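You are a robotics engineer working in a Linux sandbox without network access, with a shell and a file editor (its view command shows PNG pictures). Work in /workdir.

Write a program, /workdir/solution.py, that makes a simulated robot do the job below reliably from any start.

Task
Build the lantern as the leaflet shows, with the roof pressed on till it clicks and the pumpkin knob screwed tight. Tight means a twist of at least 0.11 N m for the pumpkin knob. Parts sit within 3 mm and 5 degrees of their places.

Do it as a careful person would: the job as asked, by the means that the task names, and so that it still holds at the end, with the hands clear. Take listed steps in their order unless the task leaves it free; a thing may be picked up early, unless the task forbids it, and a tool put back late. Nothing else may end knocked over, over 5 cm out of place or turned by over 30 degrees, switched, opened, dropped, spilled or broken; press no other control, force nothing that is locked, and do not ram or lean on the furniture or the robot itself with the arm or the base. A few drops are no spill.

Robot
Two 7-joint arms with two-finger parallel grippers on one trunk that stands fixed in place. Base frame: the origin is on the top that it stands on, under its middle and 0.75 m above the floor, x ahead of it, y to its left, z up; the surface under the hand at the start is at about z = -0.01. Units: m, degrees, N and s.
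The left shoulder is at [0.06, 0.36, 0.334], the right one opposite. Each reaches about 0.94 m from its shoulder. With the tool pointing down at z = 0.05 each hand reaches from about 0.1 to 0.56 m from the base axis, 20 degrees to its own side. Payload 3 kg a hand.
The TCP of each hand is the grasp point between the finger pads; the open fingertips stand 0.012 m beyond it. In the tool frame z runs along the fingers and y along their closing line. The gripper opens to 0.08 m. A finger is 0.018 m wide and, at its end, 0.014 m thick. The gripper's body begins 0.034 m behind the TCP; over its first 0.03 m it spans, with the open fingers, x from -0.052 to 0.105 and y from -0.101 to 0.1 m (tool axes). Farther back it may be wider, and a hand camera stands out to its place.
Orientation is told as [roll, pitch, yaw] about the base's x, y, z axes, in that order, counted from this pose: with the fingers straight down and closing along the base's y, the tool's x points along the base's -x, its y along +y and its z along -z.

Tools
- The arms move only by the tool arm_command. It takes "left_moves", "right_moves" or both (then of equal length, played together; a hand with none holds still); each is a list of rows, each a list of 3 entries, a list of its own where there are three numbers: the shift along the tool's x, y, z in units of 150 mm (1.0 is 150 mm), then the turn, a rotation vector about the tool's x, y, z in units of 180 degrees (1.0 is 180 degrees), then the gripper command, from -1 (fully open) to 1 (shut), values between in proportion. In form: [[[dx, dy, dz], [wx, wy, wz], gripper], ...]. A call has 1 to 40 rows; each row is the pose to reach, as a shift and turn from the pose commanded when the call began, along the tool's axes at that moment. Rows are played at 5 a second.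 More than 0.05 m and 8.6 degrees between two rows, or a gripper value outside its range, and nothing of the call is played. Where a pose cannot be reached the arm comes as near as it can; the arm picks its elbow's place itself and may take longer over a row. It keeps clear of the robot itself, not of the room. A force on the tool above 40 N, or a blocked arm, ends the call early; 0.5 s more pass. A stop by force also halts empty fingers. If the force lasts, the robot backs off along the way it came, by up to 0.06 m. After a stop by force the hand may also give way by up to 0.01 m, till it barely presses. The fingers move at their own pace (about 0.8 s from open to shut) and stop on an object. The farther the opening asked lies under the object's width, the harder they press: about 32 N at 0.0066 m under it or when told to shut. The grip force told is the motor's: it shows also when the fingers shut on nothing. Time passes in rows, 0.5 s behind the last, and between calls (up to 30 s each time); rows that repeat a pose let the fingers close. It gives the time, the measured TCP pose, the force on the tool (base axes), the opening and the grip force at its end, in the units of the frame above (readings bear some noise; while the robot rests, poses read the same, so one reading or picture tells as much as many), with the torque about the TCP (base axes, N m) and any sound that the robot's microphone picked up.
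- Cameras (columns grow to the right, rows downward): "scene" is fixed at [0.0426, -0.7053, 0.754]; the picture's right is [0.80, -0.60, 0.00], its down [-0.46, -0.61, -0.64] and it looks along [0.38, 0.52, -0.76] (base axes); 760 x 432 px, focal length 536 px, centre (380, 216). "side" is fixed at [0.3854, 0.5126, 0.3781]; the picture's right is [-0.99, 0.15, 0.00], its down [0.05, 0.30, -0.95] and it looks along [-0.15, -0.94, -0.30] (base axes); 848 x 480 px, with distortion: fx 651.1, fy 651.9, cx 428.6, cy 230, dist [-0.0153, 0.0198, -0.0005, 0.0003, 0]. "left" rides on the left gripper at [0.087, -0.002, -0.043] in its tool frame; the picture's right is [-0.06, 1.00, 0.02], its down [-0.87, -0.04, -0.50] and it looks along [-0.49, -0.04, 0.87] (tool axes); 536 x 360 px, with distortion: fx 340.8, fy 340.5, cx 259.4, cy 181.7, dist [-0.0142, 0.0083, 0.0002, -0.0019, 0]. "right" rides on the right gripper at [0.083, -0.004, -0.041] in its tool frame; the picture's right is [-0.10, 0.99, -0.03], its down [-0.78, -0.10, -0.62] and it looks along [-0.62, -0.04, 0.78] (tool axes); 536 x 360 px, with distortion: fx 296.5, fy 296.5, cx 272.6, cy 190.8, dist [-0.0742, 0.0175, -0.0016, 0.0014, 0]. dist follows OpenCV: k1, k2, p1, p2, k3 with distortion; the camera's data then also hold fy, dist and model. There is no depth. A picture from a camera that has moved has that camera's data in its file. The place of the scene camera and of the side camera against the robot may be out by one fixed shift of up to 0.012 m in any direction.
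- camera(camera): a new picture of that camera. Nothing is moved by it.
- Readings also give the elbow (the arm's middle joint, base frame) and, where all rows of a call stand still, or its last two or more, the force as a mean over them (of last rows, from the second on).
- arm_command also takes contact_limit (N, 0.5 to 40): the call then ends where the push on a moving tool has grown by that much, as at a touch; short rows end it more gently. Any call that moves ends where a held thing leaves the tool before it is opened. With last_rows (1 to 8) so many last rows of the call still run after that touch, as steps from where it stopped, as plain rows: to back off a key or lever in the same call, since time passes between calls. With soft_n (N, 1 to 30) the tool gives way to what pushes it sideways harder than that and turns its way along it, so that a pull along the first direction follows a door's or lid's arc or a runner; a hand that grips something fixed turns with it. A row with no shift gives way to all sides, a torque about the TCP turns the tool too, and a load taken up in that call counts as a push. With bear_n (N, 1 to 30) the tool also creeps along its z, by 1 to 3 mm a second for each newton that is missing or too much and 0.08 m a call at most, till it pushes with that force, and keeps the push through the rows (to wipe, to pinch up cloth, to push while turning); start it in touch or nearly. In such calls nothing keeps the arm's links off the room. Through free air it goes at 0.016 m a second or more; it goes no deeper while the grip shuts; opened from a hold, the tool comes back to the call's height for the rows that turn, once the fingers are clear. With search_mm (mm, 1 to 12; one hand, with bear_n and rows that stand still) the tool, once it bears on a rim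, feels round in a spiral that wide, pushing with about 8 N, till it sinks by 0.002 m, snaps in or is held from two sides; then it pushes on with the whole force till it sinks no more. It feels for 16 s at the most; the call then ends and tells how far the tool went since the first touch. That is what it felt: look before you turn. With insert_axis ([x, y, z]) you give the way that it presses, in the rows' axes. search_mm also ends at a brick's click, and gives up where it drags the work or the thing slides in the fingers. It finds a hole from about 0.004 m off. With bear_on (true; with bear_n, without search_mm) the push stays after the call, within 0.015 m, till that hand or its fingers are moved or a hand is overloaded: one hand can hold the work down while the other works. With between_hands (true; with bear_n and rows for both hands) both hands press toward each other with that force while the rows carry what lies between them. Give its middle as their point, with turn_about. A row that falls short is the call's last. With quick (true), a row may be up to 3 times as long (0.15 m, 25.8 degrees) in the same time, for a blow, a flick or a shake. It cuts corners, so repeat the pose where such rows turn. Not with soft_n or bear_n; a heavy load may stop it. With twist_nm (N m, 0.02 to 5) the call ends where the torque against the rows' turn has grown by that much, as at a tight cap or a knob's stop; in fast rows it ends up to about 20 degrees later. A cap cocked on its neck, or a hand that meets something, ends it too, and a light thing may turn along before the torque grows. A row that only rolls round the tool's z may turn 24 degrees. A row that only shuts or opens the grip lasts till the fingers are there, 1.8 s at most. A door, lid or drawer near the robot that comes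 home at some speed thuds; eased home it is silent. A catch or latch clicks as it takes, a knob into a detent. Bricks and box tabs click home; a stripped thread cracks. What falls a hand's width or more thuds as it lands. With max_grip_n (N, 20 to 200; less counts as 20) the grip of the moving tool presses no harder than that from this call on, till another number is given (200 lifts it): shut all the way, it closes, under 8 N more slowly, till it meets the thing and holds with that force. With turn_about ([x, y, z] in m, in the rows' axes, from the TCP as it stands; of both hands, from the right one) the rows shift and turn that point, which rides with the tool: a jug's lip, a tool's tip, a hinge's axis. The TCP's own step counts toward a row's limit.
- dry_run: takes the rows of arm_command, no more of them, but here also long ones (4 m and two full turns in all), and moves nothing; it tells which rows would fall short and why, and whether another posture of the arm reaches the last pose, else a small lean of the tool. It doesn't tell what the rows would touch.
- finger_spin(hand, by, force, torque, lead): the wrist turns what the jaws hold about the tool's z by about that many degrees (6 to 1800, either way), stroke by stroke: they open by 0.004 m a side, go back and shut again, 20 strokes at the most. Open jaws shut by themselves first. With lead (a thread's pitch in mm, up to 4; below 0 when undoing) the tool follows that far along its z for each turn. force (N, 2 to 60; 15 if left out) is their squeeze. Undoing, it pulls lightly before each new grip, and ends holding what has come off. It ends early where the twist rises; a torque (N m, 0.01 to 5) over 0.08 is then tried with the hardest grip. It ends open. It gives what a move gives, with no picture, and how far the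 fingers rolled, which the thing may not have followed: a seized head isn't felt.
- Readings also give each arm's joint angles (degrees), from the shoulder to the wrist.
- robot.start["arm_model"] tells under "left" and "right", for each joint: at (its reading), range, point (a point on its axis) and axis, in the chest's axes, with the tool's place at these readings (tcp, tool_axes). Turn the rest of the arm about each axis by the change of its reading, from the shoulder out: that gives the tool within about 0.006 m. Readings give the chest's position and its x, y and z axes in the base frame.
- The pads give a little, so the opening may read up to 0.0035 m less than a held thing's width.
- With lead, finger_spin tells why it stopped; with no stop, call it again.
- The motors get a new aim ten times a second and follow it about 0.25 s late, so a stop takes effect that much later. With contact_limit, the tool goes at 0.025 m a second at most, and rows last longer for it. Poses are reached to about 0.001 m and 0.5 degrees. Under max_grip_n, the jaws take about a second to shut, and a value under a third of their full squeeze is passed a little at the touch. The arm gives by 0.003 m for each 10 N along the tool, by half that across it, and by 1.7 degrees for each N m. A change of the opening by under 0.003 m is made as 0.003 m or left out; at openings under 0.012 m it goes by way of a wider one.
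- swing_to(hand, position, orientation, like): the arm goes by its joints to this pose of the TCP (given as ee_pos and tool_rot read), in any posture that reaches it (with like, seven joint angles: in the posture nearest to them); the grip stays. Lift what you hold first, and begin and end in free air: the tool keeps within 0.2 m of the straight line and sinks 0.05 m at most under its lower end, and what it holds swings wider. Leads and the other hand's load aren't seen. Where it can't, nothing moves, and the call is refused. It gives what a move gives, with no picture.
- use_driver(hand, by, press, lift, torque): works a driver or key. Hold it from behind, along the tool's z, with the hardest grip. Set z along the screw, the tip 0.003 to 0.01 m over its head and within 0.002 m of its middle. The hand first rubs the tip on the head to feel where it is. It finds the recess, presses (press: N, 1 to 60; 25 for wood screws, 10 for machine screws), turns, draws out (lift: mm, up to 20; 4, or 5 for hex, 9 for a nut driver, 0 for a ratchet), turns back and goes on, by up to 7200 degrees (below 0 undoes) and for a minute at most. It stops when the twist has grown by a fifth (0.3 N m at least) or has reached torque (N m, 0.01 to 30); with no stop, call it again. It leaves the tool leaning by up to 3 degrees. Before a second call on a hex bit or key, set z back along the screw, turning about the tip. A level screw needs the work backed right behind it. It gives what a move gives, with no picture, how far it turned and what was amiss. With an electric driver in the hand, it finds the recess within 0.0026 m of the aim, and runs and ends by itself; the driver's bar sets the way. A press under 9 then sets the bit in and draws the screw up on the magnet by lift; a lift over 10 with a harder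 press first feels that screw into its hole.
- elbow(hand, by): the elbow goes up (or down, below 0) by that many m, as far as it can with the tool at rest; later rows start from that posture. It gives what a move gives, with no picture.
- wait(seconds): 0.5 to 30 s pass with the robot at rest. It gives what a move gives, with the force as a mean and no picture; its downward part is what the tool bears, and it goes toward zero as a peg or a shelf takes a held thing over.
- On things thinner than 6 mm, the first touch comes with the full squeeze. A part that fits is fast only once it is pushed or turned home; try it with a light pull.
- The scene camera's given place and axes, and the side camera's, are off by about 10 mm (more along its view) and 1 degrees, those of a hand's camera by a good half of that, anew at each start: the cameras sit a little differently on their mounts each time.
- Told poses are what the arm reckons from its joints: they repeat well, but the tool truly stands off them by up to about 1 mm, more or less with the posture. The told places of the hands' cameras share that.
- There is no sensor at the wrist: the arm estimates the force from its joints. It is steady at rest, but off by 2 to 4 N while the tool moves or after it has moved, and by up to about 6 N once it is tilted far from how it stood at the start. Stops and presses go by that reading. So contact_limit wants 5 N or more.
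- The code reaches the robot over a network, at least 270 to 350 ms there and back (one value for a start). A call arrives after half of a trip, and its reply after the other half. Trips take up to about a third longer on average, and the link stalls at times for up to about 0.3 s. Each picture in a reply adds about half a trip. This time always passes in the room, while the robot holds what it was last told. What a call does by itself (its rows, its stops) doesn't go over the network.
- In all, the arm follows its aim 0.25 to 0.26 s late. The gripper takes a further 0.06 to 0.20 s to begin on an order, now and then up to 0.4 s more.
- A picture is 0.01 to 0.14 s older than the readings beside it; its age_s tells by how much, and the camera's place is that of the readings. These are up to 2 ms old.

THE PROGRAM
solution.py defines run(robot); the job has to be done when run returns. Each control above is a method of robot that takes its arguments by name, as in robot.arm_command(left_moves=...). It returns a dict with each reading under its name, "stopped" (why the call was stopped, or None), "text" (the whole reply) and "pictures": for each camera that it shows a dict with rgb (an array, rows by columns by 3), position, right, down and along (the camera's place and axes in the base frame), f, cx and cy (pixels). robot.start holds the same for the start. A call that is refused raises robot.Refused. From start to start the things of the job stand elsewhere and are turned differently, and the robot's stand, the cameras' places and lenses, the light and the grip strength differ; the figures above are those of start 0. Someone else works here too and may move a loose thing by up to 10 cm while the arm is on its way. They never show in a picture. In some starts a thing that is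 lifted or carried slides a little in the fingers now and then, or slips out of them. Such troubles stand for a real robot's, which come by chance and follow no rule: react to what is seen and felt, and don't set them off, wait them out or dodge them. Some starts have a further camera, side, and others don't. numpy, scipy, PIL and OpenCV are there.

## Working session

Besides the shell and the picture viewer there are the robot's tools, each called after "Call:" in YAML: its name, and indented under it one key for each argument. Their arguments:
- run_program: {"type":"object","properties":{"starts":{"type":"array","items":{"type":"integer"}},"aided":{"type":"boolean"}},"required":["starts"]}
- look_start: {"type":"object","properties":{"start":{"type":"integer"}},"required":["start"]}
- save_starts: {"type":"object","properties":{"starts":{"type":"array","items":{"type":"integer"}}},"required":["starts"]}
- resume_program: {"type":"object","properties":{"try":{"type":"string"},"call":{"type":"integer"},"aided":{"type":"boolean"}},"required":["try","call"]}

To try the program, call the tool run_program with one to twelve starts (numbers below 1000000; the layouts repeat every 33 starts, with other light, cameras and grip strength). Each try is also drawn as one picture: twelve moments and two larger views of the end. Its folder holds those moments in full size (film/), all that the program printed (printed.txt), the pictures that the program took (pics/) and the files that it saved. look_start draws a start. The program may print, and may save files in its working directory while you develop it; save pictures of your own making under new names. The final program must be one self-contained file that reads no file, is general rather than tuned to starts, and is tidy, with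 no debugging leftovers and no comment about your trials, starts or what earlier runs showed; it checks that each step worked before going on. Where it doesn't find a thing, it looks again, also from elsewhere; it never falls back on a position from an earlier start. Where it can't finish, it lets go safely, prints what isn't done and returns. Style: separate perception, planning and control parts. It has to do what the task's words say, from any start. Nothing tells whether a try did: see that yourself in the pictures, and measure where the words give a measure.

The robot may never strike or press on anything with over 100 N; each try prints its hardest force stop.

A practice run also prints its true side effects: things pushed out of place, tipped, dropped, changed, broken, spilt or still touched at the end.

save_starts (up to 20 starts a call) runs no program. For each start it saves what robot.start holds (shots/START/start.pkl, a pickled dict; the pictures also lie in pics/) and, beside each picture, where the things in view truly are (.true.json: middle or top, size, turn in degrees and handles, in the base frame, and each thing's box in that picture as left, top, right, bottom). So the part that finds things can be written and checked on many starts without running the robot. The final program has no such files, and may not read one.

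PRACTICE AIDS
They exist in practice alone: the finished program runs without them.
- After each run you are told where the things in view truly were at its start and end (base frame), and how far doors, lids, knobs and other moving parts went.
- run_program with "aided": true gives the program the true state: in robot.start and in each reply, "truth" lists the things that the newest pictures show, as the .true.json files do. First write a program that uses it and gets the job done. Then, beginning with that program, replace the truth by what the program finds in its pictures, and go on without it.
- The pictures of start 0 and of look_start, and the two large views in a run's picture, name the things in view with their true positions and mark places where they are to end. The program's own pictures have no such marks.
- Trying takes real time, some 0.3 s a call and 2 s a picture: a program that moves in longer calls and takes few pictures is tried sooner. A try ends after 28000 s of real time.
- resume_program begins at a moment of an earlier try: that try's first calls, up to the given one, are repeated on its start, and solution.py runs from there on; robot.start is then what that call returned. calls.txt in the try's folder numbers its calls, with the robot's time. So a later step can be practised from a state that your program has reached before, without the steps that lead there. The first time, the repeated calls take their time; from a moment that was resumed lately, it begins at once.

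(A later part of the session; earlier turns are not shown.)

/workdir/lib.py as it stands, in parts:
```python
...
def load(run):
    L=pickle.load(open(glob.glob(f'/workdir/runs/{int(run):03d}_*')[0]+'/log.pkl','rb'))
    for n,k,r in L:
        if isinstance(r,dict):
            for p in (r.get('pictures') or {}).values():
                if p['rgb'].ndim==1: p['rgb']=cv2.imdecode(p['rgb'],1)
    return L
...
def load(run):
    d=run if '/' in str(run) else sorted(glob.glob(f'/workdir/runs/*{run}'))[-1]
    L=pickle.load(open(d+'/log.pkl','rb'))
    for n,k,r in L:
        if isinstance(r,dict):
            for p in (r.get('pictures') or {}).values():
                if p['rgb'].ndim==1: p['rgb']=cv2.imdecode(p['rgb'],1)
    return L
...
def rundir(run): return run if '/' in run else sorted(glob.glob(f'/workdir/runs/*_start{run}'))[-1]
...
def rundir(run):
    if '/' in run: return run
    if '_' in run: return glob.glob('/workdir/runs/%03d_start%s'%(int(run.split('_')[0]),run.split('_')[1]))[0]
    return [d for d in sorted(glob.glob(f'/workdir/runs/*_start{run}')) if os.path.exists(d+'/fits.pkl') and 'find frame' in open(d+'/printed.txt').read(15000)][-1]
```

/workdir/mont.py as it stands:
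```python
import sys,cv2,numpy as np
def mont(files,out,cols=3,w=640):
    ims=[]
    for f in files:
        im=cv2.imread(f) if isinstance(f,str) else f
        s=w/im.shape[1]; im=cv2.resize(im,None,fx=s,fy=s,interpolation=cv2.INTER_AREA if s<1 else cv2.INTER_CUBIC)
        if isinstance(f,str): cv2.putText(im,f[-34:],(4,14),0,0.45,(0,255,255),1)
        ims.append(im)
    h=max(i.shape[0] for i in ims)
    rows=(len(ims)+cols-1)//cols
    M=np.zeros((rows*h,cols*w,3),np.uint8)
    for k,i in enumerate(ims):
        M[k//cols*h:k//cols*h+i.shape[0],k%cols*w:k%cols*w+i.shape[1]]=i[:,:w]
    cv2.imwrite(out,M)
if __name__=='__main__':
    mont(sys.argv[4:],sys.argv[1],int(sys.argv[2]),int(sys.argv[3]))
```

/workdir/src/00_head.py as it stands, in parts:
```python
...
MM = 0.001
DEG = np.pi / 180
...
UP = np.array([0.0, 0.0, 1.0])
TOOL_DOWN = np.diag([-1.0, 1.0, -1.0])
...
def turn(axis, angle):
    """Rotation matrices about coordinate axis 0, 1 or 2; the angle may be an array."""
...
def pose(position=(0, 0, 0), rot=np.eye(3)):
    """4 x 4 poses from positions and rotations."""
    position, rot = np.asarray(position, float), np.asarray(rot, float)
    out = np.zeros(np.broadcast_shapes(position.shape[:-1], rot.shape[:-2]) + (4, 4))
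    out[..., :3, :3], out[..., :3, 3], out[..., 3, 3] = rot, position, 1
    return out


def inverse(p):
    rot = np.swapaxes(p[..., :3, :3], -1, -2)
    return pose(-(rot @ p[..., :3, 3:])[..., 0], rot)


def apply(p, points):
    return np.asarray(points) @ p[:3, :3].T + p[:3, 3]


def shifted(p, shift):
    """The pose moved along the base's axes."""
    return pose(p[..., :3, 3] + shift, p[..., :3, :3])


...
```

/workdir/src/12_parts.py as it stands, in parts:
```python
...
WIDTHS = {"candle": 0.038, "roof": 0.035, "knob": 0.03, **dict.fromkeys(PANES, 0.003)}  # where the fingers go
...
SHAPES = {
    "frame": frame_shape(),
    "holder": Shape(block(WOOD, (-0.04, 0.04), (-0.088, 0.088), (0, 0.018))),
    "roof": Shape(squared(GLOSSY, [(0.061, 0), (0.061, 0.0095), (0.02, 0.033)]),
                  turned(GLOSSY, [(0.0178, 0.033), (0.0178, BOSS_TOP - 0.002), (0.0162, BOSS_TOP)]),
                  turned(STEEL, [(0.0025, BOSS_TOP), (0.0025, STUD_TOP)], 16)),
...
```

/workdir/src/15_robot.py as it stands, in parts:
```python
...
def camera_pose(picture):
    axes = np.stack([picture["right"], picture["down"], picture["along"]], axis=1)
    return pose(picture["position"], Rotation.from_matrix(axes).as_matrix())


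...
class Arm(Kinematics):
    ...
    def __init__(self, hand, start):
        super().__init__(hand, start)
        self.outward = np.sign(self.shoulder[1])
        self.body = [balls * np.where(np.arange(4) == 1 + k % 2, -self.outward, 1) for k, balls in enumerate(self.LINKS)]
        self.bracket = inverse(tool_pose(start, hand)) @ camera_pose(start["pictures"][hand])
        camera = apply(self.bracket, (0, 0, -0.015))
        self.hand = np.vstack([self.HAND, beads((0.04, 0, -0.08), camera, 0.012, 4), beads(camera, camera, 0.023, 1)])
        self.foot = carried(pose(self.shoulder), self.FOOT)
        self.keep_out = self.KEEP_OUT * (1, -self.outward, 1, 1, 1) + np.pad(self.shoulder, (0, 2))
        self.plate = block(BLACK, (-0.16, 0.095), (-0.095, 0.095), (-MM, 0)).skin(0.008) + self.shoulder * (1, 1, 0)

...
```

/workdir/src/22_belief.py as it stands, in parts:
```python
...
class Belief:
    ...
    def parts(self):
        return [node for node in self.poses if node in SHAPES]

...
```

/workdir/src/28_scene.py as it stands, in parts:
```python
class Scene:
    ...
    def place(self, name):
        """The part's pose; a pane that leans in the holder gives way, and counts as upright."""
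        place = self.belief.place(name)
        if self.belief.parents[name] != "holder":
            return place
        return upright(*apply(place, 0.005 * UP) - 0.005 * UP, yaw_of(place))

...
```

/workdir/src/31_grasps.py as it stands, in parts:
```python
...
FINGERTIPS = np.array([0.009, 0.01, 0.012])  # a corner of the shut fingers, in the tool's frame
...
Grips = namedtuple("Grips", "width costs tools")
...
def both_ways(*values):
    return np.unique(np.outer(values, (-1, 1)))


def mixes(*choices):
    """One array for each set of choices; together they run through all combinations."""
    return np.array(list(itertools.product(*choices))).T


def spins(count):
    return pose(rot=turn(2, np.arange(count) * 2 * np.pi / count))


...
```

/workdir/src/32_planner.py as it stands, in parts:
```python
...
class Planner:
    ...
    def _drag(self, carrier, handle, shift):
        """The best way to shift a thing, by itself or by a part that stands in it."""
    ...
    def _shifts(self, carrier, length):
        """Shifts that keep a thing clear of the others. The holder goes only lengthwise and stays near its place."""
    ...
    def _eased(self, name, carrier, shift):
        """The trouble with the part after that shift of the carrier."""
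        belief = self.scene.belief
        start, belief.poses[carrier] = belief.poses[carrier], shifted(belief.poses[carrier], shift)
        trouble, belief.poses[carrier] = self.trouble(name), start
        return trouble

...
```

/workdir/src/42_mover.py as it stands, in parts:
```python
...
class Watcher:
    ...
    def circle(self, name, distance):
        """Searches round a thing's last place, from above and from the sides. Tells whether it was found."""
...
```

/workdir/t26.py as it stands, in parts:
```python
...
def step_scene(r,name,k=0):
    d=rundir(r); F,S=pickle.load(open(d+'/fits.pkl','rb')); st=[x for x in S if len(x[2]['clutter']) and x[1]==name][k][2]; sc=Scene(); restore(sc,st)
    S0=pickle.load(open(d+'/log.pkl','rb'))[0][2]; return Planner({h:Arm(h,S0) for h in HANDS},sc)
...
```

```bash
cd /workdir && cat src/26_relief.py && cat > t27.py <<'E'
from t26 import *
ims=[]
for a in sys.argv[1:]:
    r,name=a.split(':'); pl=step_scene(r,name); sc=pl.scene; c=sc.place(name)[:3,3]; im=np.full((600,600,3),255,np.uint8); px=lambda p:(int(300-(p[1]-c[1]+.08)*1300),int(300-(p[0]-c[0]-.03)*1300))
    P=np.vstack([sc.clutter]+[np.pad(apply(sc.place(p),SHAPES[p].skin),((0,0),(0,1))) for p in sc.belief.parts()])
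    for p in P[np.lexsort((P[:,2],-P[:,3]))]:
        col=cv2.applyColorMap(np.uint8([[np.clip(p[2]/.2*255,0,255)]]),cv2.COLORMAP_JET)[0,0].astype(float); col=col+(255-col)*.7*p[3]; cv2.circle(im,px(p),2,col.tolist(),-1)
    cv2.circle(im,px((.0655,-.3537)),int(.0905*1300),(0,0,0)); cv2.putText(im,a,(5,20),0,.6,(0,0,0)); ims.append(im)
    L=load(rundir(r)); best=None
    for n,k,rr in L[:70]:
        if n=='camera':
            p=list(rr['pictures'].values())[0]; l=apply(inverse(camera_pose(p)),c+(0.02,-.06,0)); s=np.hypot(*l[:2])/l[2]
            if l[2]>0 and (best is None or s<best[0]): best=s,p
    ims.append(cv2.resize(best[1]['rgb'][:,88:448,::-1],(600,600)))
mont(ims[::2]+ims[1::2],'v/a.png',len(ims)//2,480)
E
python3 t27.py 37_53:knob 37_49:knob 37_43:candle
```

```text
def texture(view):
    """The picture at half size with its shading taken out."""
    small = cv2.pyrDown(view.light) ** (1 / GAMMA)
    return small - cv2.GaussianBlur(small, (0, 0), 3)


def stereo_points(belief, view, partners, levels):
    """The view's edges in space, where two partner views agree on their height."""
    def pooled(a, b):
        return cv2.blur(cv2.transform(a * b, np.ones((1, 3))), (7, 7))

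    camera, pixels, own = belief.camera(view), view.grid(2), texture(view)
    half, energy = np.diag([0.5, 0.5, 1.0]), pooled(own, own)
    rays = camera[:3, :3] @ np.linalg.inv(half @ view.lens)
    match = np.zeros((len(partners) + 1, len(levels)) + own.shape[:2], np.float32)
    for k, partner in enumerate(partners):
        there, image = belief.camera(partner), texture(partner)
        for i, z in enumerate(levels):
            plane = np.eye(3) + np.outer(camera[:3, 3] - there[:3, 3], UP) / (z - camera[2, 3])
            moved = cv2.warpPerspective(image, half @ partner.lens @ there[:3, :3].T @ plane @ rays,
                                        own.shape[1::-1], flags=cv2.INTER_LINEAR | cv2.WARP_INVERSE_MAP)
            match[k, i] = 2 * pooled(own, moved) / (energy + pooled(moved, moved) + 0.001)
    match = np.sort(match, axis=0)[-2:].mean(0)
    heights, top = levels[match.argmax(0)], match.max(0)
    rival = np.where(abs(levels[:, None, None] - heights) > 0.025, match, -1).max(0)
    slope = np.sqrt((np.array(np.gradient(own, axis=(0, 1))) ** 2).sum((0, 3)))
    free = sample(cv2.erode(view.robot_depth, np.ones((5, 5))), pixels / view.COARSE, cv2.INTER_NEAREST) > 1
    sure = (top > 0.7) & (rival < top - 0.15) & free & (slope > 0.4 * cv2.dilate(slope, np.ones((11, 11))))
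    return view.on_level(camera, pixels[sure], heights[sure, None])


def find_board(points, level, rng):
    """The largest leaning board among the points: (points on all of its face, which points it explains)."""
    trios = points[rng.integers(len(points), size=(600, 1)).repeat(3, 1)]
    trios[:, 1:] = points[cKDTree(points).query(trios[:, 1:] + rng.normal(0, 0.06, (600, 2, 3)))[1]]
    normals = unit(np.cross(trios[:, 1] - trios[:, 0], trios[:, 2] - trios[:, 0]))
    close = abs(points @ normals.T - (normals * trios[:, 0]).sum(1)) < 0.004
    on = close[:, (close.sum(0) * (abs(abs(normals[:, 2]) - 0.6) < 0.15)).argmax()]
    for _ in range(3):
        if on.sum() < 80:
            return None
        middle = points[on].mean(0)
        normal = np.linalg.svd(points[on] - middle, full_matrices=False)[2][2]
        across = unit(np.cross(normal, UP))
        side, off = (points - middle) @ across, abs((points - middle) @ normal)
        marks = np.sort(side[off < 0.005])
        run = max(np.split(marks, np.flatnonzero(np.diff(marks) > 0.07) + 1), key=len)
        on = (off < 0.005) & (side >= run[0]) & (side <= run[-1])
    nearby = (off < 0.02) & (side > run[0] - 0.01) & (side < run[-1] + 0.01)
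    if np.ptp(run) < 0.1 or on.sum() < 0.6 * nearby.sum() or abs(normal[2]) > 0.8:
        return None
    rise = np.cross(normal, across)
    sides, heights = np.meshgrid(np.arange(run[0], run[-1], 0.008), np.arange(level, TALLEST, 0.007))
    face = middle + sides.reshape(-1, 1) * across + (heights.reshape(-1, 1) - middle[2]) * rise / rise[2]
    return face, nearby


def map_clutter(belief, views, robot_balls, rng):
    """Points on all that stands on the table besides the parts and the robot.

    Leaflets are completed to their full height. Other things are drawn out to twice the height that is seen,
    since thin rods on top of them may have been missed: a fourth column tells how far a point is drawn out.
    """
    level = belief.place("table")[2, 3]
    levels = level + 0.5 - 1 / np.linspace(1 / 0.51, 1 / (0.5 - TALLEST), 90)
    points = np.vstack([stereo_points(belief, view, [v for v in views[max(k - 2, 0):k + 3]
                                                     if v is not view and v.hand == view.hand], levels)
                        for k, view in enumerate(views)])
    points = points[points[:, 2] > level + 0.007]
    points = points[cKDTree(points).query(points, 12)[0][:, -1] < 0.012]
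    points = thinned(points, 0.005)
    points = points[between(np.pad(points, ((0, 0), (0, 1)))[:, None], robot_balls) > 0.025]
    for part in belief.children("table"):
        local, shape = apply(inverse(belief.place(part)), points), group_of(belief, part)[1]
        points = points[((local < shape.low - 0.018) | (local > shape.high + 0.018)).any(1)]
    faces = []
    while len(points) > 150 and (board := find_board(points, level, rng)):
        faces.append(board[0])
        points = points[~board[1]]
    columns = np.vstack([np.insert(points + np.outer(points[:, 2] - level, UP) * share, 3, share, axis=1)
                         for share in np.linspace(-0.5, 1, 7)])
    return np.vstack([np.insert(face, 3, 0, axis=1) for face in faces] + [thinned(columns, 0.008)])
```

View /workdir/v/a.png

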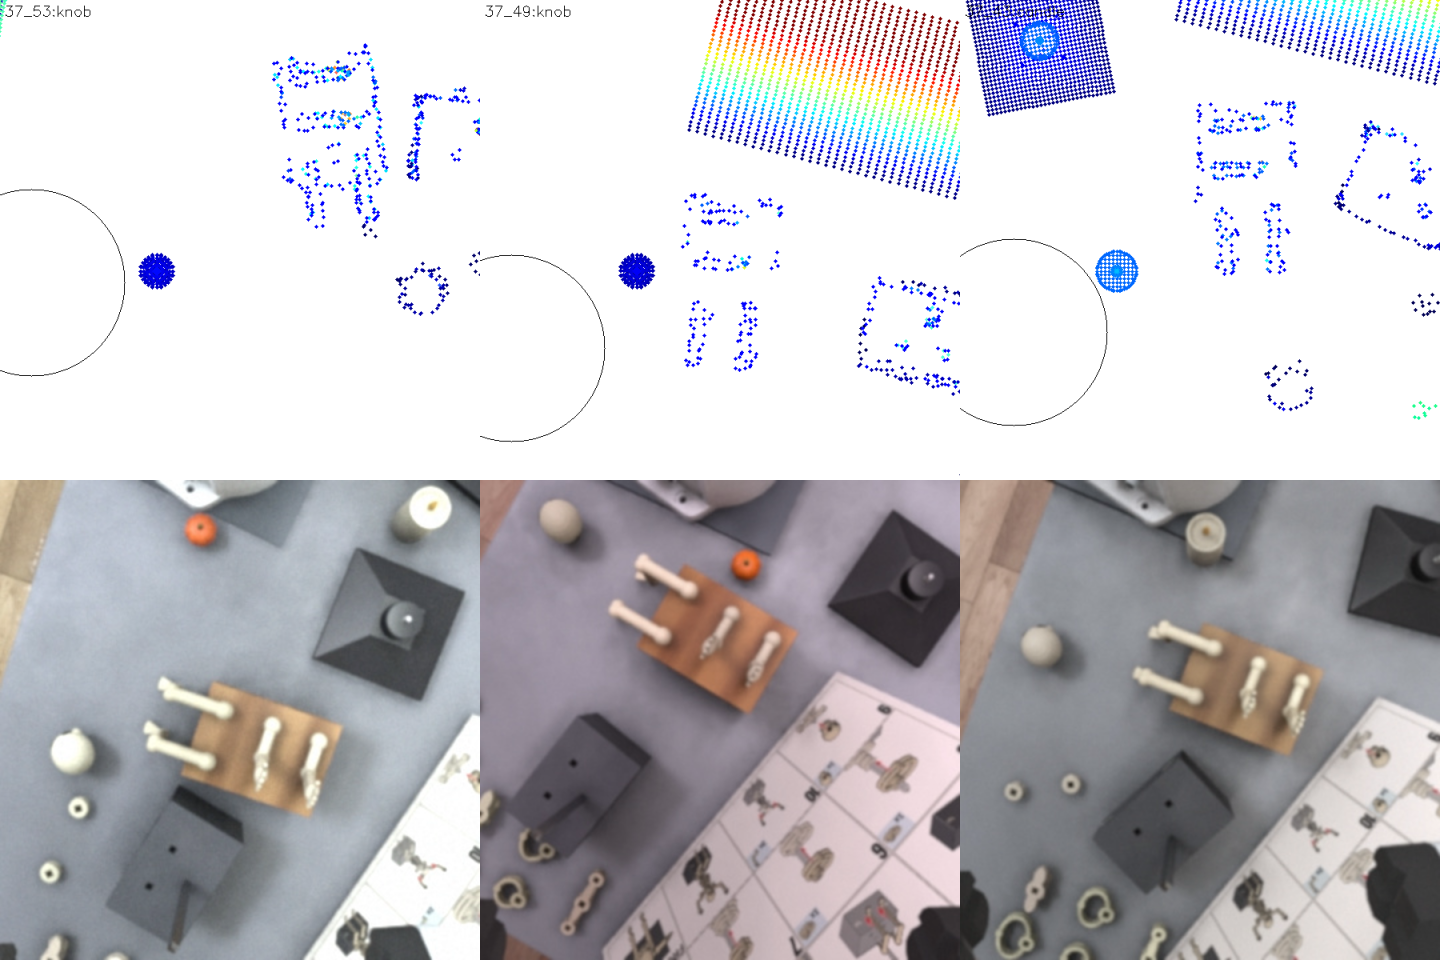

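```bash
cd /workdir && cat > t28.py <<'E'
"""t28.py RUN:NAME : dense look at slides"""
from t26 import *
import lib
old=sliding_grips
def pushes(name,place,way):
    tilt, roll = mixes(range(-60, 61, 10), both_ways(0, 14, 21, 28, 35))
    hands = spins(72) @ pose(rot=turn(0, roll * DEG) @ turn(1, tilt * DEG) @ TOOL_DOWN)[:, None]
    low=abs(hands[...,2,:3])@FINGERTIPS; ahead=abs(way@hands[...,:3,:3])@FINGERTIPS
    tools=shifted(hands,place[:3,3]+(low[...,None]+.003)*UP-(ahead[...,None]+WIDTHS[name]/2+.005)*way)
    bad=(hands[...,:3,2]@way<-.15); tools[bad,2,3]-=1
    costs = (tilt / 35) ** 2 + abs(roll) / 20
    return Grips(0.,np.sort(costs),(inverse(place)@tools)[np.argsort(costs)])
r,name=sys.argv[1].split(':'); pl=step_scene(r,name); sc=pl.scene
for c in (1,.3,0):
    sc.caution=c; S=pl._shifts(name,.06); E=[pl._eased(name,name,s) for s in S]; out=[]
    for k in np.argsort(E)[:3]:
        if E[k]>19: break
        o=[]
        for f in (old,pushes):
            lib.sliding_grips=f; m=pl._drag(name,name,S[k]); o.append(m and '%.1f %s'%(m.cost,(m.postures[-1]/DEG).round().astype(int).tolist()))
        print(r,c,(S[k][:2]/MM).round(),'%.1f'%E[k],o,flush=True)
E
N=10 ./par t28.py 37_53:knob 37_49:knob 37_43:candle 36_10:candle
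```

```text
37_53 1 [-42. -42.] 2.4 ['5.9 [-76, 11, -13, -171, 18, 129, -51]', None]
37_53 1 [-23. -55.] 2.7 ['5.9 [-96, 11, 4, -171, 12, 130, -47]', None]
37_53 1 [-55. -23.] 2.8 ['5.9 [-94, 11, 3, -170, 13, 130, -47]', None]
37_53 0.3 [-42. -42.] 2.4 ['4.9 [-90, 14, 0, -167, 12, 126, -35]', None]
37_53 0.3 [-23. -55.] 2.6 ['4.9 [-91, 14, 0, -168, 11, 126, -35]', None]
37_53 0.3 [-55. -23.] 2.8 ['4.4 [-85, 13, -1, -168, 11, 128, -27]', None]
37_53 0 [-23. -55.] 2.3 ['4.6 [-84, 12, -1, -169, 8, 128, -27]', None]
37_53 0 [-42. -42.] 2.4 ['4.3 [-83, 13, -1, -168, 8, 128, -27]', None]
37_53 0 [-55. -23.] 2.8 ['4.0 [-83, 13, -1, -168, 8, 128, -27]', None]
37_49 1 [55. 23.] 2.7 [None, None]
37_49 1 [60.  0.] 3.1 [None, None]
37_49 1 [42. 42.] 3.6 [None, None]
37_49 0.3 [55. 23.] 2.7 [None, None]
37_49 0.3 [60.  0.] 3.1 [None, None]
37_49 0.3 [42. 42.] 3.6 [None, None]
37_49 0 [55. 23.] 2.7 ['7.3 [-66, 14, 35, -172, -57, 124, -123]', None]
37_49 0 [60.  0.] 3.1 [None, None]
37_49 0 [42. 42.] 3.6 ['6.2 [-41, 11, 13, -172, -51, 129, -127]', None]
37_43 1 [55. 23.] 3.8 [None, None]
37_43 1 [60.  0.] 4.9 [None, None]
37_43 1 [42. 42.] 5.2 [None, None]
37_43 0.3 [55. 23.] 3.8 [None, None]
37_43 0.3 [60.  0.] 4.9 [None, None]
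37_43 0.3 [42. 42.] 5.2 [None, None]
37_43 0 [55. 23.] 3.5 [None, None]
37_43 0 [60.  0.] 4.4 [None, None]
37_43 0 [42. 42.] 4.9 ['7.8 [-27, 19, -6, -163, -13, 121, 21]', None]
36_10 0 [-55. -23.] 6.0 [None, None]
36_10 0 [ 55. -23.] 7.3 [None, None]
```

```bash
cd /workdir && wc -l src/* && cat mk && cat exp/dev.py && cat ed.py
```

```text
   126 src/00_head.py
   114 src/10_shapes.py
    51 src/12_parts.py
    98 src/14_kinematics.py
   115 src/15_robot.py
   114 src/20_view.py
   135 src/22_belief.py
   130 src/24_search.py
   107 src/25_fallen.py
    84 src/26_relief.py
   165 src/28_scene.py
   151 src/30_space.py
    98 src/31_grasps.py
   304 src/32_planner.py
   103 src/40_rig.py
   157 src/42_mover.py
   436 src/44_builder.py
  2488 total
#!/bin/bash
# mk [extra files]: builds solution.py from src plus extras
cd /workdir; cat src/*.py "$@" > solution.py; python3 -m py_compile solution.py


import pickle, time, traceback
np.set_printoptions(suppress=True,linewidth=220,precision=4)
class Spy:
    def __init__(s,r):
        s.r=r; s.start=r.start; s.Refused=r.Refused; s.log=[('start',{},r.start)]; s.fits=[]; s.states=[]; s.t0=time.process_time(); s.truth=r.start.get('truth')
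    def __getattr__(s,n):
        def f(**k):
            try: r=getattr(s.r,n)(**k)
            except s.r.Refused as e:
                s.log.append((n,k,str(e))); print('  #',n,'REFUSED',str(e)[:300]); raise
            s.log.append((n,k,r)); h=k.get('hand') or k.get('camera') or ('left' if 'left_moves' in k else 'right' if 'right_moves' in k else None)
            if r.get('truth'): s.truth=r['truth']
            extra={a:b for a,b in r.items() if not a.startswith(('left_','right_','chest','left joints','right joints')) and a not in('text','pictures','truth','time','stops so far') and b}
            if n=='camera': print('  #%d'%(len(s.log)-1),n,h,'cpu %.0f'%(time.process_time()-s.t0))
            elif n=='dry_run': print('  #%d'%(len(s.log)-1),n,h,extra)
            elif h: print('  #%d'%(len(s.log)-1),n,h,r['time'],r[h+'_ee_pos'],r[h+'_tool_rot'],'q',np.round(r[h+'_joint angles']).astype(int),('dq %.0f'%abs(np.subtract(k['like'],r[h+'_joint angles'])).max() if 'like' in k else ''),'F',r[h+'_contact_force'],r[h+'_torque'][2],'g',r[h+'_gripper_width'],r[h+'_gripper_force'],extra or '')
            elif extra: print('  #%d'%(len(s.log)-1),n,extra)
            return r
        return f
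def DEBUG(kind,*a):
    n=len(SPY.log)-1
    if kind=='update':
        views,b,tally,names=a
        print('  update',' '.join('%s%s=%s'%('*'*(p in names),p.split()[0],'+'.join('%d/%d~%d'%tuple(c) for c in (t if len(t)<3 else [t.sum(0)]))) for p,t in tally.items() if t[:,1].sum()>10 or p in names))
        SPY.fits.append((n,dict(b.poses),dict(b.parents),[(v.hand,v.stance) for v in views]))
    elif kind=='find': print('  find',a[0],np.sort(a[1])[::-1][:4].round(2))
    elif kind=='plan': print('  PLAN',a[0],[m and (m.hand,m.name.split()[0],round(float(m.cost),1),round(m.width/MM),(m.grasp[:3,3]/MM).round().tolist(),m.grasp[:3,2].round(1).tolist(),(m.postures[-1]/DEG).round().astype(int).tolist()) for m in a[1:]])
    elif kind=='slip':
        sc=a[1].scene; SPY.wait(seconds=1.5); r=SPY.camera(camera='scene')
        T=[t for t in (r.get('truth') or []) if t['name'].endswith({'knob':'pumpkin knob'}.get(a[0],a[0]))]
        print('SLIP',a[0],(sc.belief.place(a[0])[:3,3]/MM).round()); print('  truth',T[:1])
    elif kind=='step':
        print('STEP',a[0],'at',n,'cpu %.0f'%(time.process_time()-SPY.t0)); s=a[1].scene
        SPY.states.append((n,a[0],dict(poses=dict(s.belief.poses),parents=dict(s.belief.parents),cov=s.belief.cov.copy(),stances=dict(s.stances),clutter=s.clutter,homes=dict(s.homes),done=list(a[1].done),missing=list(s.missing),fallen=set(s.fallen),held_width=s.held_width,fast=set(a[1].fast))))
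    else: print('  '+kind,*[(x/MM).round(2).tolist() if isinstance(x,np.ndarray) else x for x in a])
_run=run
def run(robot):
    global SPY
    SPY=Spy(robot)
    try: _run(SPY)
    except Exception: print('CRASH',traceback.format_exc())
    finally:
        for n,k,r in SPY.log:
            if isinstance(r,dict):
                for p in (r.get('pictures') or {}).values():
                    if p['rgb'].ndim==3: p['rgb']=cv2.imencode('.jpg',p['rgb'],[cv2.IMWRITE_JPEG_QUALITY,95,cv2.IMWRITE_JPEG_SAMPLING_FACTOR,cv2.IMWRITE_JPEG_SAMPLING_FACTOR_444])[1].ravel()
        pickle.dump(SPY.log,open('log.pkl','wb')); pickle.dump((SPY.fits,SPY.states),open('fits.pkl','wb')); print(' '*4000)
import glob
def _find(a):
    hits=[f for f in glob.glob('/workdir/src/*.py')+['/workdir/exp/dev.py'] for _ in range(open(f).read().count(a))]
    if len(hits)!=1: print('EDIT FAILED',len(hits),repr(a[:90])); return None,None
    return hits[0],open(hits[0]).read()
def sub(a,b):
    f,s=_find(a)
    if f: open(f,'w').write(s.replace(a,b))
def span(a,z,b):
    f,s=_find(a)
    if f:
        i=s.index(a); j=s.find(z,i+1) if z else len(s)
        if j<0: print('EDIT FAILED end',repr(z)); open('/tmp/lost.txt','w').write(b); return
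        open(f,'w').write(s[:i]+b+s[j:])
    else: open('/tmp/lost.txt','w').write(b)
```

```bash
cd /workdir && cat src/44_builder.py
```

```text
def rim_of(name):
    """Points round the part's foot, in its frame."""
    half = SHAPES[name].high
    return np.array([(half[0], 0, 0), (-half[0], 0, 0), (0, half[1], 0), (0, -half[1], 0)])


def nearest_alike(name, place, now):
    """Of the poses in which the part looks as it does in the place, the one nearest to its present pose."""
    spin = yaw_of(inverse(place) @ now)
    return place @ pose(rot=turn(2, spin - wrap(spin, 2 * np.pi / SYMMETRY[name]) * (SYMMETRY[name] < 24)))


class Builder:
    """The steps of the job."""

    RUN_UP = nudge(spread(6, 6, 0, 1.5, 1.5, 2))
    POISE, PROBE, PATIENCE = 0.0025, 0.004, 30
    AIMS = [nudge(spread(x, y, 0, yaw=yaw)) for x, y, yaw in
            ((0, 0, 0), (0, 0, 0), (0, 0.5, 0), (0, -0.5, 0), (0.7, 0, 0), (-0.7, 0, 0), (0, 0, 0.8), (0, 0, -0.8))]

    def __init__(self, robot):
        self.rig, self.scene = Rig(robot), Scene()
        self.planner = Planner(self.rig.arms, self.scene)
        self.mover = Mover(self.rig, self.scene, self.planner)
        self.watcher = Watcher(self.mover)
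        self.done, self.fast, self.stopovers, self.drags, self.tries = [], set(), [], 0, 0

    def holding(self, hand, width):
        return max(width - 0.005, 0.4 * width) < self.rig.width(hand) < width + 0.0025

    def check_grip(self, hand, name):
        if not self.holding(hand, self.scene.held_width):
            self.mover.note(hand)
            DEBUG("slip", name, self)
            self.scene.lose(name)
            self.rig.grip(hand, opening_for(self.scene.held_width))
            raise Setback(f"the {name} slipped out of the fingers")

    def confirm(self, hands, *names):
        """Looks at the parts. What has moved is noted for a search, and the step starts afresh."""
        scene = self.scene
        for name in self.watcher.look(hands, *names):
            if name == names[0] and scene.belief.parents[name] != "grip" and scene.excuse and name != scene.base_of(name):
                scene.lose(name)
            scene.miss(name)
            scene.excuse = min(scene.excuse + 0.5, 1)
            raise Setback(f"the {name} was not where it had been")

    def check_way(self, hand, planned, *poses):
        if not self.rig.can_go(hand, *poses):
            self.planner.refused[hand].append(planned)
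            raise Setback(f"the {hand} arm cannot go on from this posture")

    def approach(self, move):
        """Brings the fingers to the part, with two looks at it on the way in. Tells whether nothing was in the way."""
        rig, scene, hand, name = self.rig, self.scene, move.hand, move.name
        rig.grip(hand, opening_for(move.width))
        planned = scene.place(name) @ move.grasp
        if not scene.held(other(hand)):
            self.mover.travel(hand, move.postures)
        elif not self.mover.visit(hand, move.postures[:1]):
            self.planner.refused[hand].append(planned)
            raise NoWay(f"the {hand} hand finds no way to the other")
        for distance in (NEAR, 0):
            self.confirm([hand], name)
            tool = scene.place(name) @ move.grasp
            if gap(tool, planned)[0] > 0.008 or gap(tool, planned)[1] > 12 * DEG:
                raise Setback(f"the {name} has shifted")
            if distance:
                self.check_way(hand, planned, backed(tool, distance), tool)
            if rig.go(hand, backed(tool, distance), step=0.005, contact_limit=10):
                self.planner.refused[hand].append(planned)
                return False
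        return True

    def touch_down(self, hand):
        """Lowers the hand by a millimetre at a time until it bears on something. Tells whether it does."""
        rig, forces = self.rig, []
        while len(forces) < 2 * HOVER / MM:
            rig.go(hand, shifted(rig.aim[hand], -MM * UP), hold=3)
            forces.append(rig.force(hand)[2])
            if forces[-1] > forces[0] + 2.5:
                return True
        return False

    def seize(self, move):
        """Closes the fingers on a part or, for a move with no width, sets their tips on it."""
        rig, hand = self.rig, move.hand
        if self.approach(move):
            rig.grip(hand, 0)
            if self.holding(hand, move.width) if move.width else self.touch_down(hand):
                return
            rig.grip(hand, opening_for(move.width))
        rig.go(hand, backed(rig.aim[hand], 2 * NEAR))
        self.scene.miss(move.name)
        raise Setback(f"the {hand} hand did not get hold of the {move.name}")

    def pick(self, move):
        self.seize(move)
        self.scene.take(move.hand, move.name, move.grasp, move.width)
        raised = shifted(self.rig.aim[move.hand], HOP * UP)
        self.rig.go(move.hand, raised, backed(raised, APPROACH - HOP), step=0.008)
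        self.scene.caution, self.tries = 1.0, 0
        self.check_grip(move.hand, move.name)

    def hand_over(self, give, take):
        """Passes the held part into the other hand."""
        rig, scene, name = self.rig, self.scene, give.name
        self.mover.travel(give.hand, give.postures[::-1])
        self.check_grip(give.hand, name)
        scene.unsettle(name)
        self.watcher.look([give.hand], name)
        scene.unsettle(name, 0.5)
        self.seize(take)
        scene.take(take.hand, name, inverse(scene.place(name)) @ rig.aim[take.hand], take.width)
        rig.grip(give.hand, opening_for(give.width))
        rig.go(give.hand, backed(rig.aim[give.hand], APPROACH), step=0.008)

    def let_go(self, move):
        self.rig.grip(move.hand, min(move.width + 0.013, opening_for(move.width)))
        raised = shifted(self.rig.aim[move.hand], HOP * UP)
        self.rig.go(move.hand, raised, backed(raised, RETREAT))

    def drag(self, move):
        """Slides a part over the table, together with what it stands in."""
        rig, scene, hand = self.rig, self.scene, move.hand
        carrier, shift = scene.base_of(move.name), (move.place - scene.place(move.name))[:3, 3]
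        self.seize(move)
        self.drags += 1
        start = rig.tool(hand)
        rig.go(hand, shifted(rig.aim[hand], shift), step=0.003, contact_limit=22)
        scene.belief.poses[carrier] = shifted(scene.belief.poses[carrier], (rig.tool(hand) - start)[:3, 3] * (1, 1, 0))
        for part in scene.belief.children(carrier):
            scene.unsettle(part)
        self.let_go(move)
        scene.caution = 1.0
        if carrier == move.name:
            scene.lose(carrier)
        else:
            self.confirm([hand], move.name)

    def put_aside(self, move):
        """Stands the held part on the table."""
        rig, scene, hand, name = self.rig, self.scene, move.hand, move.name
        self.mover.travel(hand, move.postures)
        self.check_grip(hand, name)
        self.check_way(hand, move.place @ move.grasp, move.place @ move.grasp)
        scene.unsettle(name)
        self.watcher.look([hand], name)
        tool = move.place @ scene.grasp(name)
        if not rig.go(hand, shifted(tool, 0.02 * UP), shifted(tool, 0.005 * UP), step=0.005, contact_limit=10):
            rig.go(hand, tool, step=0.001, contact_limit=10)
        scene.leave(name, "table", inverse(scene.belief.place("table")) @ move.place)
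        if name in scene.fallen:
            scene.miss(name)
        self.let_go(move)

    def watch_joint(self, move):
        """Brings the other hand's camera to where it sees the part meet its seat from a second side."""
        mouth = shifted(move.place, (HANDLING[move.name].entry + self.POISE) * UP)
        tool, arm = mouth @ move.grasp, self.rig.arms[move.hand]
        own_side = unit(tool[:3, 0] * (1, 1, 0))
        poised = arm.follow(move.postures[-1:], tool[None])[0] + np.outer(STROKE if move.name == "knob" else 0, np.eye(7)[6])
        rise = {"candle": 0.5, "roof": 0.25, "knob": 0.25}.get(move.name, 0.45)
        targets = apply(mouth, rim_of(move.name) * (0.5 if move.name == "roof" else 1))

        def wish(outward):
            return 4 * ramp(abs(outward @ own_side), 0.45, 1) + 5 * ramp(abs(outward[:, 2] - rise), 0.1, 0.6)

        postures = self.planner.viewpoints(other(move.hand), self.rig.joints(other(move.hand)),
                                           np.vstack([self.rig.joints(move.hand), move.postures, poised]), targets, 0.19, wish)
        return [move.hand] + [other(move.hand)] * self.mover.visit(other(move.hand), postures)

    def misfit(self, name, height=0.0, offset=pose()):
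        """The pose at that height over the part's seat, and the way from the rim of its foot to there."""
        now = self.scene.belief.place(name)
        goal = nearest_alike(name, shifted(self.scene.seat(name) @ offset, height * UP), now)
        return goal, apply(goal, rim_of(name)) - apply(now, rim_of(name))

    def heights(self, name):
        """How high the rim of the part's foot is over its seat."""
        return -self.misfit(name)[1][:, 2]

    def seated(self, name):
        goal, off = self.misfit(name)
        return (np.hypot(*off.mean(0)[:2]) < 2.5 * MM and self.heights(name).mean() < 2.5 * MM
                and gap(goal, self.scene.belief.place(name))[1] < 4.5 * DEG)

    def review(self, hand, name, eyes, slip):
        """Measures the held part and the one that takes it afresh."""
        self.check_grip(hand, name)
        self.scene.unsettle(name, slip)
        self.scene.unsettle(SEATS[name][0], 0.2 * slip)
        self.confirm(eyes, name, SEATS[name][0])

    def line_up(self, hand, name, eyes, offset):
        """Poises the part just over its seat. Each try runs up the same way, so that the joints' friction repeats."""
        rig, height = self.rig, HANDLING[name].entry + self.POISE
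        for attempt in range(7):
            goal, off = self.misfit(name, height + 0.004 * (attempt == 0), offset)
            DEBUG("misfit", name, off)
            if attempt > 1 and np.hypot(*off.T[:2]).max() < (0.16 + 0.03 * attempt) * MM and abs(off[:, 2]).max() < MM:
                return
            tool = goal @ inverse(self.scene.belief.place(name)) @ rig.aim[hand]
            tool = blend(rig.aim[hand], tool, 1 if attempt < 2 or abs(off).max() > 1.5 * MM else 0.65)
            run_up = shifted(tool @ self.RUN_UP, 0.016 * UP)
            if rig.go(hand, run_up, shifted(tool, 0.008 * UP), tool, step=0.005, hold=2, contact_limit=12):
                rig.go(hand, shifted(rig.aim[hand], HOP * UP), step=0.005)
                raise Setback(f"the {name} met something on the way to its seat")
            self.review(hand, name, eyes, 0.1)

    def sink(self, hand, name, height, **options):
        return self.rig.go(hand, shifted(self.rig.aim[hand], (height - self.heights(name).mean()) * UP), **options)

    def insert(self, hand, name, eyes):
        """Brings the held part into its seat, and tells whether it could. Later tries aim a little to the sides."""
        rig, entry = self.rig, HANDLING[name].entry
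        drive_home = {"roof": self.press, "knob": self.start_thread}.get(name, self.lower)
        for offset in self.AIMS:
            self.line_up(hand, name, eyes, offset)
            poised = rig.aim[hand]
            self.sink(hand, name, entry - self.PROBE, step=0.002, hold=2)
            self.review(hand, name, eyes, 0.5)
            DEBUG("depth", name, self.misfit(name, entry)[1])
            if self.heights(name).max() < entry - 1.5 * MM and drive_home(hand, name, eyes):
                return True
            rig.go(hand, shifted(poised, 0.004 * UP), step=0.004)
            self.review(hand, name, eyes, 1)
        return False

    def lower(self, hand, name, eyes):
        """Slides the part down its seat. Tells whether it got there."""
        for _ in range(4):
            before = self.heights(name).mean()
            if not self.sink(hand, name, 0.7 * MM, step=0.004, contact_limit=14):
                return True
            self.review(hand, name, eyes, 1)
            if self.heights(name).mean() > before - 0.003:
                break
        return self.heights(name).max() < 0.002

    def press(self, hand, name, eyes):
        """Presses the roof on, harder and harder. Tells whether it clicked."""
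        rig = self.rig
        rig.clicked = False
        seated = shifted(rig.aim[hand], -self.heights(name).mean() * UP)
        for depth in np.arange(0.002, 0.016, 0.002):
            if rig.go(hand, shifted(seated, -depth * UP), step=0.002, hold=2) or rig.clicked:
                break
        rig.go(hand, shifted(rig.aim[hand], rig.force(hand)[2] * rig.GIVE * UP), step=0.003)
        if rig.clicked:
            self.fast.add(name)
        return rig.clicked

    def start_thread(self, hand, name, eyes):
        """Gives the knob its first turn."""
        axis = pose(self.scene.belief.place(name)[:3, 3])
        return not self.rig.go(hand, axis @ pose(rot=turn(2, STROKE[-1])) @ inverse(axis) @ self.rig.aim[hand])

    def stroke(self, hand, name, eyes, middle):
        """Turns the knob on by one grip, in short steps near its seat. Tells whether the lantern turned along."""
        rig, scene, height = self.rig, self.scene, max(self.heights(name).mean(), 0)
        angles = STROKE if height < 2.2 * MM else STROKE[[0, -1]]
        heights = height + LEAD * (angles - angles[0]) * (4 if height > 4.8 * MM else 1)
        tools = pose(scene.seat(name)[:3, 3] + np.outer(heights, UP), turn(2, angles)) @ middle
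        rig.grip(hand, opening_for(WIDTHS[name]))
        rig.go(hand, tools[0])
        rig.grip(hand, 0)
        if not self.holding(hand, WIDTHS[name]):
            raise Setback(f"the {name} came off its stud")
        for tool, angle in zip(tools[1:], np.diff(angles)):
            rig.go(hand, tool, hold=2)
            scene.lower(name, -LEAD * angle)
            along = scene.turned_along(self.watcher.views(*eyes), angle)
            DEBUG("stroke", self.heights(name)[:1], round(along / DEG, 1), rig.twist(hand))
            if along < -3 * DEG:
                return True
        return False

    def screw(self, move, eyes):
        """Runs the knob down and on until the whole lantern turns with it, or the fingers slip round it.

        Either takes at least twice the twist that is asked for.
        """
        yaw = yaw_of(move.place @ move.grasp @ pose(rot=TOOL_DOWN))
        middle = upright(0, 0, 0, yaw) @ plain_grasp(move.name)
        for _ in range(28):
            if self.stroke(move.hand, move.name, eyes, middle):
                break
        if self.heights(move.name).mean() < 2 * MM:
            self.fast.add(move.name)

    def fit(self, move):
        """Takes the held part to its seat and leaves it there; a knob that is on its stud is screwed on."""
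        scene, hand, name = self.scene, move.hand, move.name
        (carrier, local), planned = SEATS[name], move.place @ move.grasp
        self.mover.travel(hand, move.postures)
        self.check_way(hand, planned, planned)
        eyes = self.watch_joint(move)
        if scene.held(hand):
            self.review(hand, name, eyes, 1)
            if not self.insert(hand, name, eyes):
                self.planner.refused[hand].append(planned)
                raise Setback(f"the {name} does not go into its seat")
            scene.leave(name, carrier, shifted(local, self.heights(name).mean() * (name == "knob") * UP))
        else:
            self.confirm(eyes, name)
        try:
            if name == "knob":
                self.screw(move, eyes)
        finally:
            self.let_go(move)
        self.confirm(eyes, name)
        if not self.finished(name):
            raise Setback(f"the {name} is not seated")
        self.done.append(name)

    def finished(self, name):
        DEBUG("seated", name, self.misfit(name)[1])
        return self.seated(name) and (name in self.fast or name not in ("roof", "knob"))

    def stopover(self, hand, name):
        """The move that stands the held part on a free spot, or None."""
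        scene, spots, self.stopovers = self.scene, self.stopovers + self.planner.free_spots(name), []
        moves = (self.planner.set_down(hand, name, scene.held_width, scene.grasp(name), spot, False) for spot in spots)
        return next(filter(None, moves), None)

    def deliver(self, hand, name):
        """Fits the held part or, where the grasp is not right for that, sets it down or hands it over."""
        scene, planner, move = self.scene, self.planner, None
        self.check_grip(hand, name)
        if self.tries > 2 and name not in PANES:
            scene.fallen.add(name)
        if scene.held_width == WIDTHS[name]:
            move = planner.set_down(hand, name, WIDTHS[name], scene.grasp(name), scene.seat(name), True)
        if price(move) > 8 or self.stopovers or name in scene.fallen:
            if name not in PANES and (aside := self.stopover(hand, name)):
                return self.put_aside(aside)
            if name != "roof" and (meeting := planner.handover(hand, name)):
                DEBUG("plan", "handover", *meeting)
                return self.hand_over(*meeting)
        if not move:
            raise Setback(f"the {hand} hand cannot bring the {name} to its seat")
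        self.tries += 1
        return self.fit(move)

    def rework(self, name):
        """Has another look at a part that has been left in its seat, and sets right what is amiss."""
        scene, planner = self.scene, self.planner
        scene.unsettle(name)
        scene.miss(name)
        self.watcher.relocate("frame")
        if self.finished(name):
            self.done.append(name)
        elif name == "knob" and (move := cheapest(
                planner.set_down(hand, name, WIDTHS[name], plain_grasp(name), scene.seat(name), True) for hand in HANDS)):
            self.fit(move)
        elif name == "roof" and name in self.fast and (move := planner.retrieve(name)):
            self.seize(move)
            self.press(move.hand, name, [move.hand])
            self.let_go(move)
        else:
            self.fetch(name)

    def fetch(self, name):
        """Picks the part up, or first makes room for that."""
        scene, planner = self.scene, self.planner
        if self.drags < 6 and (shove := planner.shove(name)):
            DEBUG("plan", "shove", shove)
            return self.drag(shove)
        move = planner.transfer(name, scene.place(name), scene.seat(name))
        relay = planner.relay(name) if price(move) > 4 and name not in PANES else None
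        self.stopovers = [relay.place] if price(relay) + 1 < price(move) else []
        move = relay if self.stopovers else move
        if not move and planner.transfer(name, None, scene.seat(name)):
            move = planner.retrieve(name)
        DEBUG("plan", name, move, relay)
        if move:
            return self.pick(move)
        if scene.caution:
            scene.caution = max(scene.caution - 0.7, 0)
        else:
            self.watcher.survey()
        raise Setback(f"neither hand has room to get the {name} to its seat")

    def advance(self, name):
        """Does the next thing that brings the part nearer to its seat."""
        scene = self.scene
        hand = next(filter(scene.held, HANDS), None)
        if not scene.mapped:
            self.watcher.survey()
        elif scene.missing:
            self.watcher.relocate(scene.missing[0])
        elif hand:
            self.deliver(hand, name)
        elif scene.belief.parents[name] == SEATS[name][0]:
            self.rework(name)
        else:
            self.fetch(name)

    def mount(self, name):
        """Works on one part until it is in its seat. Tells whether it got there."""
        self.drags = self.scene.excuse = 0
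        for _ in range(self.PATIENCE):
            DEBUG("step", name, self)
            try:
                self.advance(name)
            except Setback as setback:
                print("Setback:", setback)
            if name in self.done:
                return True
        return False

    def retire(self):
        """Sets down what is still in a hand and takes both hands clear of the work."""
        for hand in filter(self.scene.held, HANDS):
            with suppress(Setback):
                if move := self.stopover(hand, self.scene.held(hand)):
                    self.put_aside(move)
        for hand in HANDS:
            with suppress(Setback):
                self.mover.draw_back(hand)

    def build(self):
        for hand in HANDS:
            tool = self.rig.aim[hand]
            self.rig.go(hand, shifted(tool, max(0.42 - tool[2, 3], 0) * UP), step=0.03)
        all(map(self.mount, SEATS))
        self.retire()


def run(robot):
    builder = Builder(robot)
    builder.build()
    left_over = [name for name in SEATS if name not in builder.done]
    print("Not fitted: " + ", ".join(left_over) if left_over else "The lantern is built.")
```

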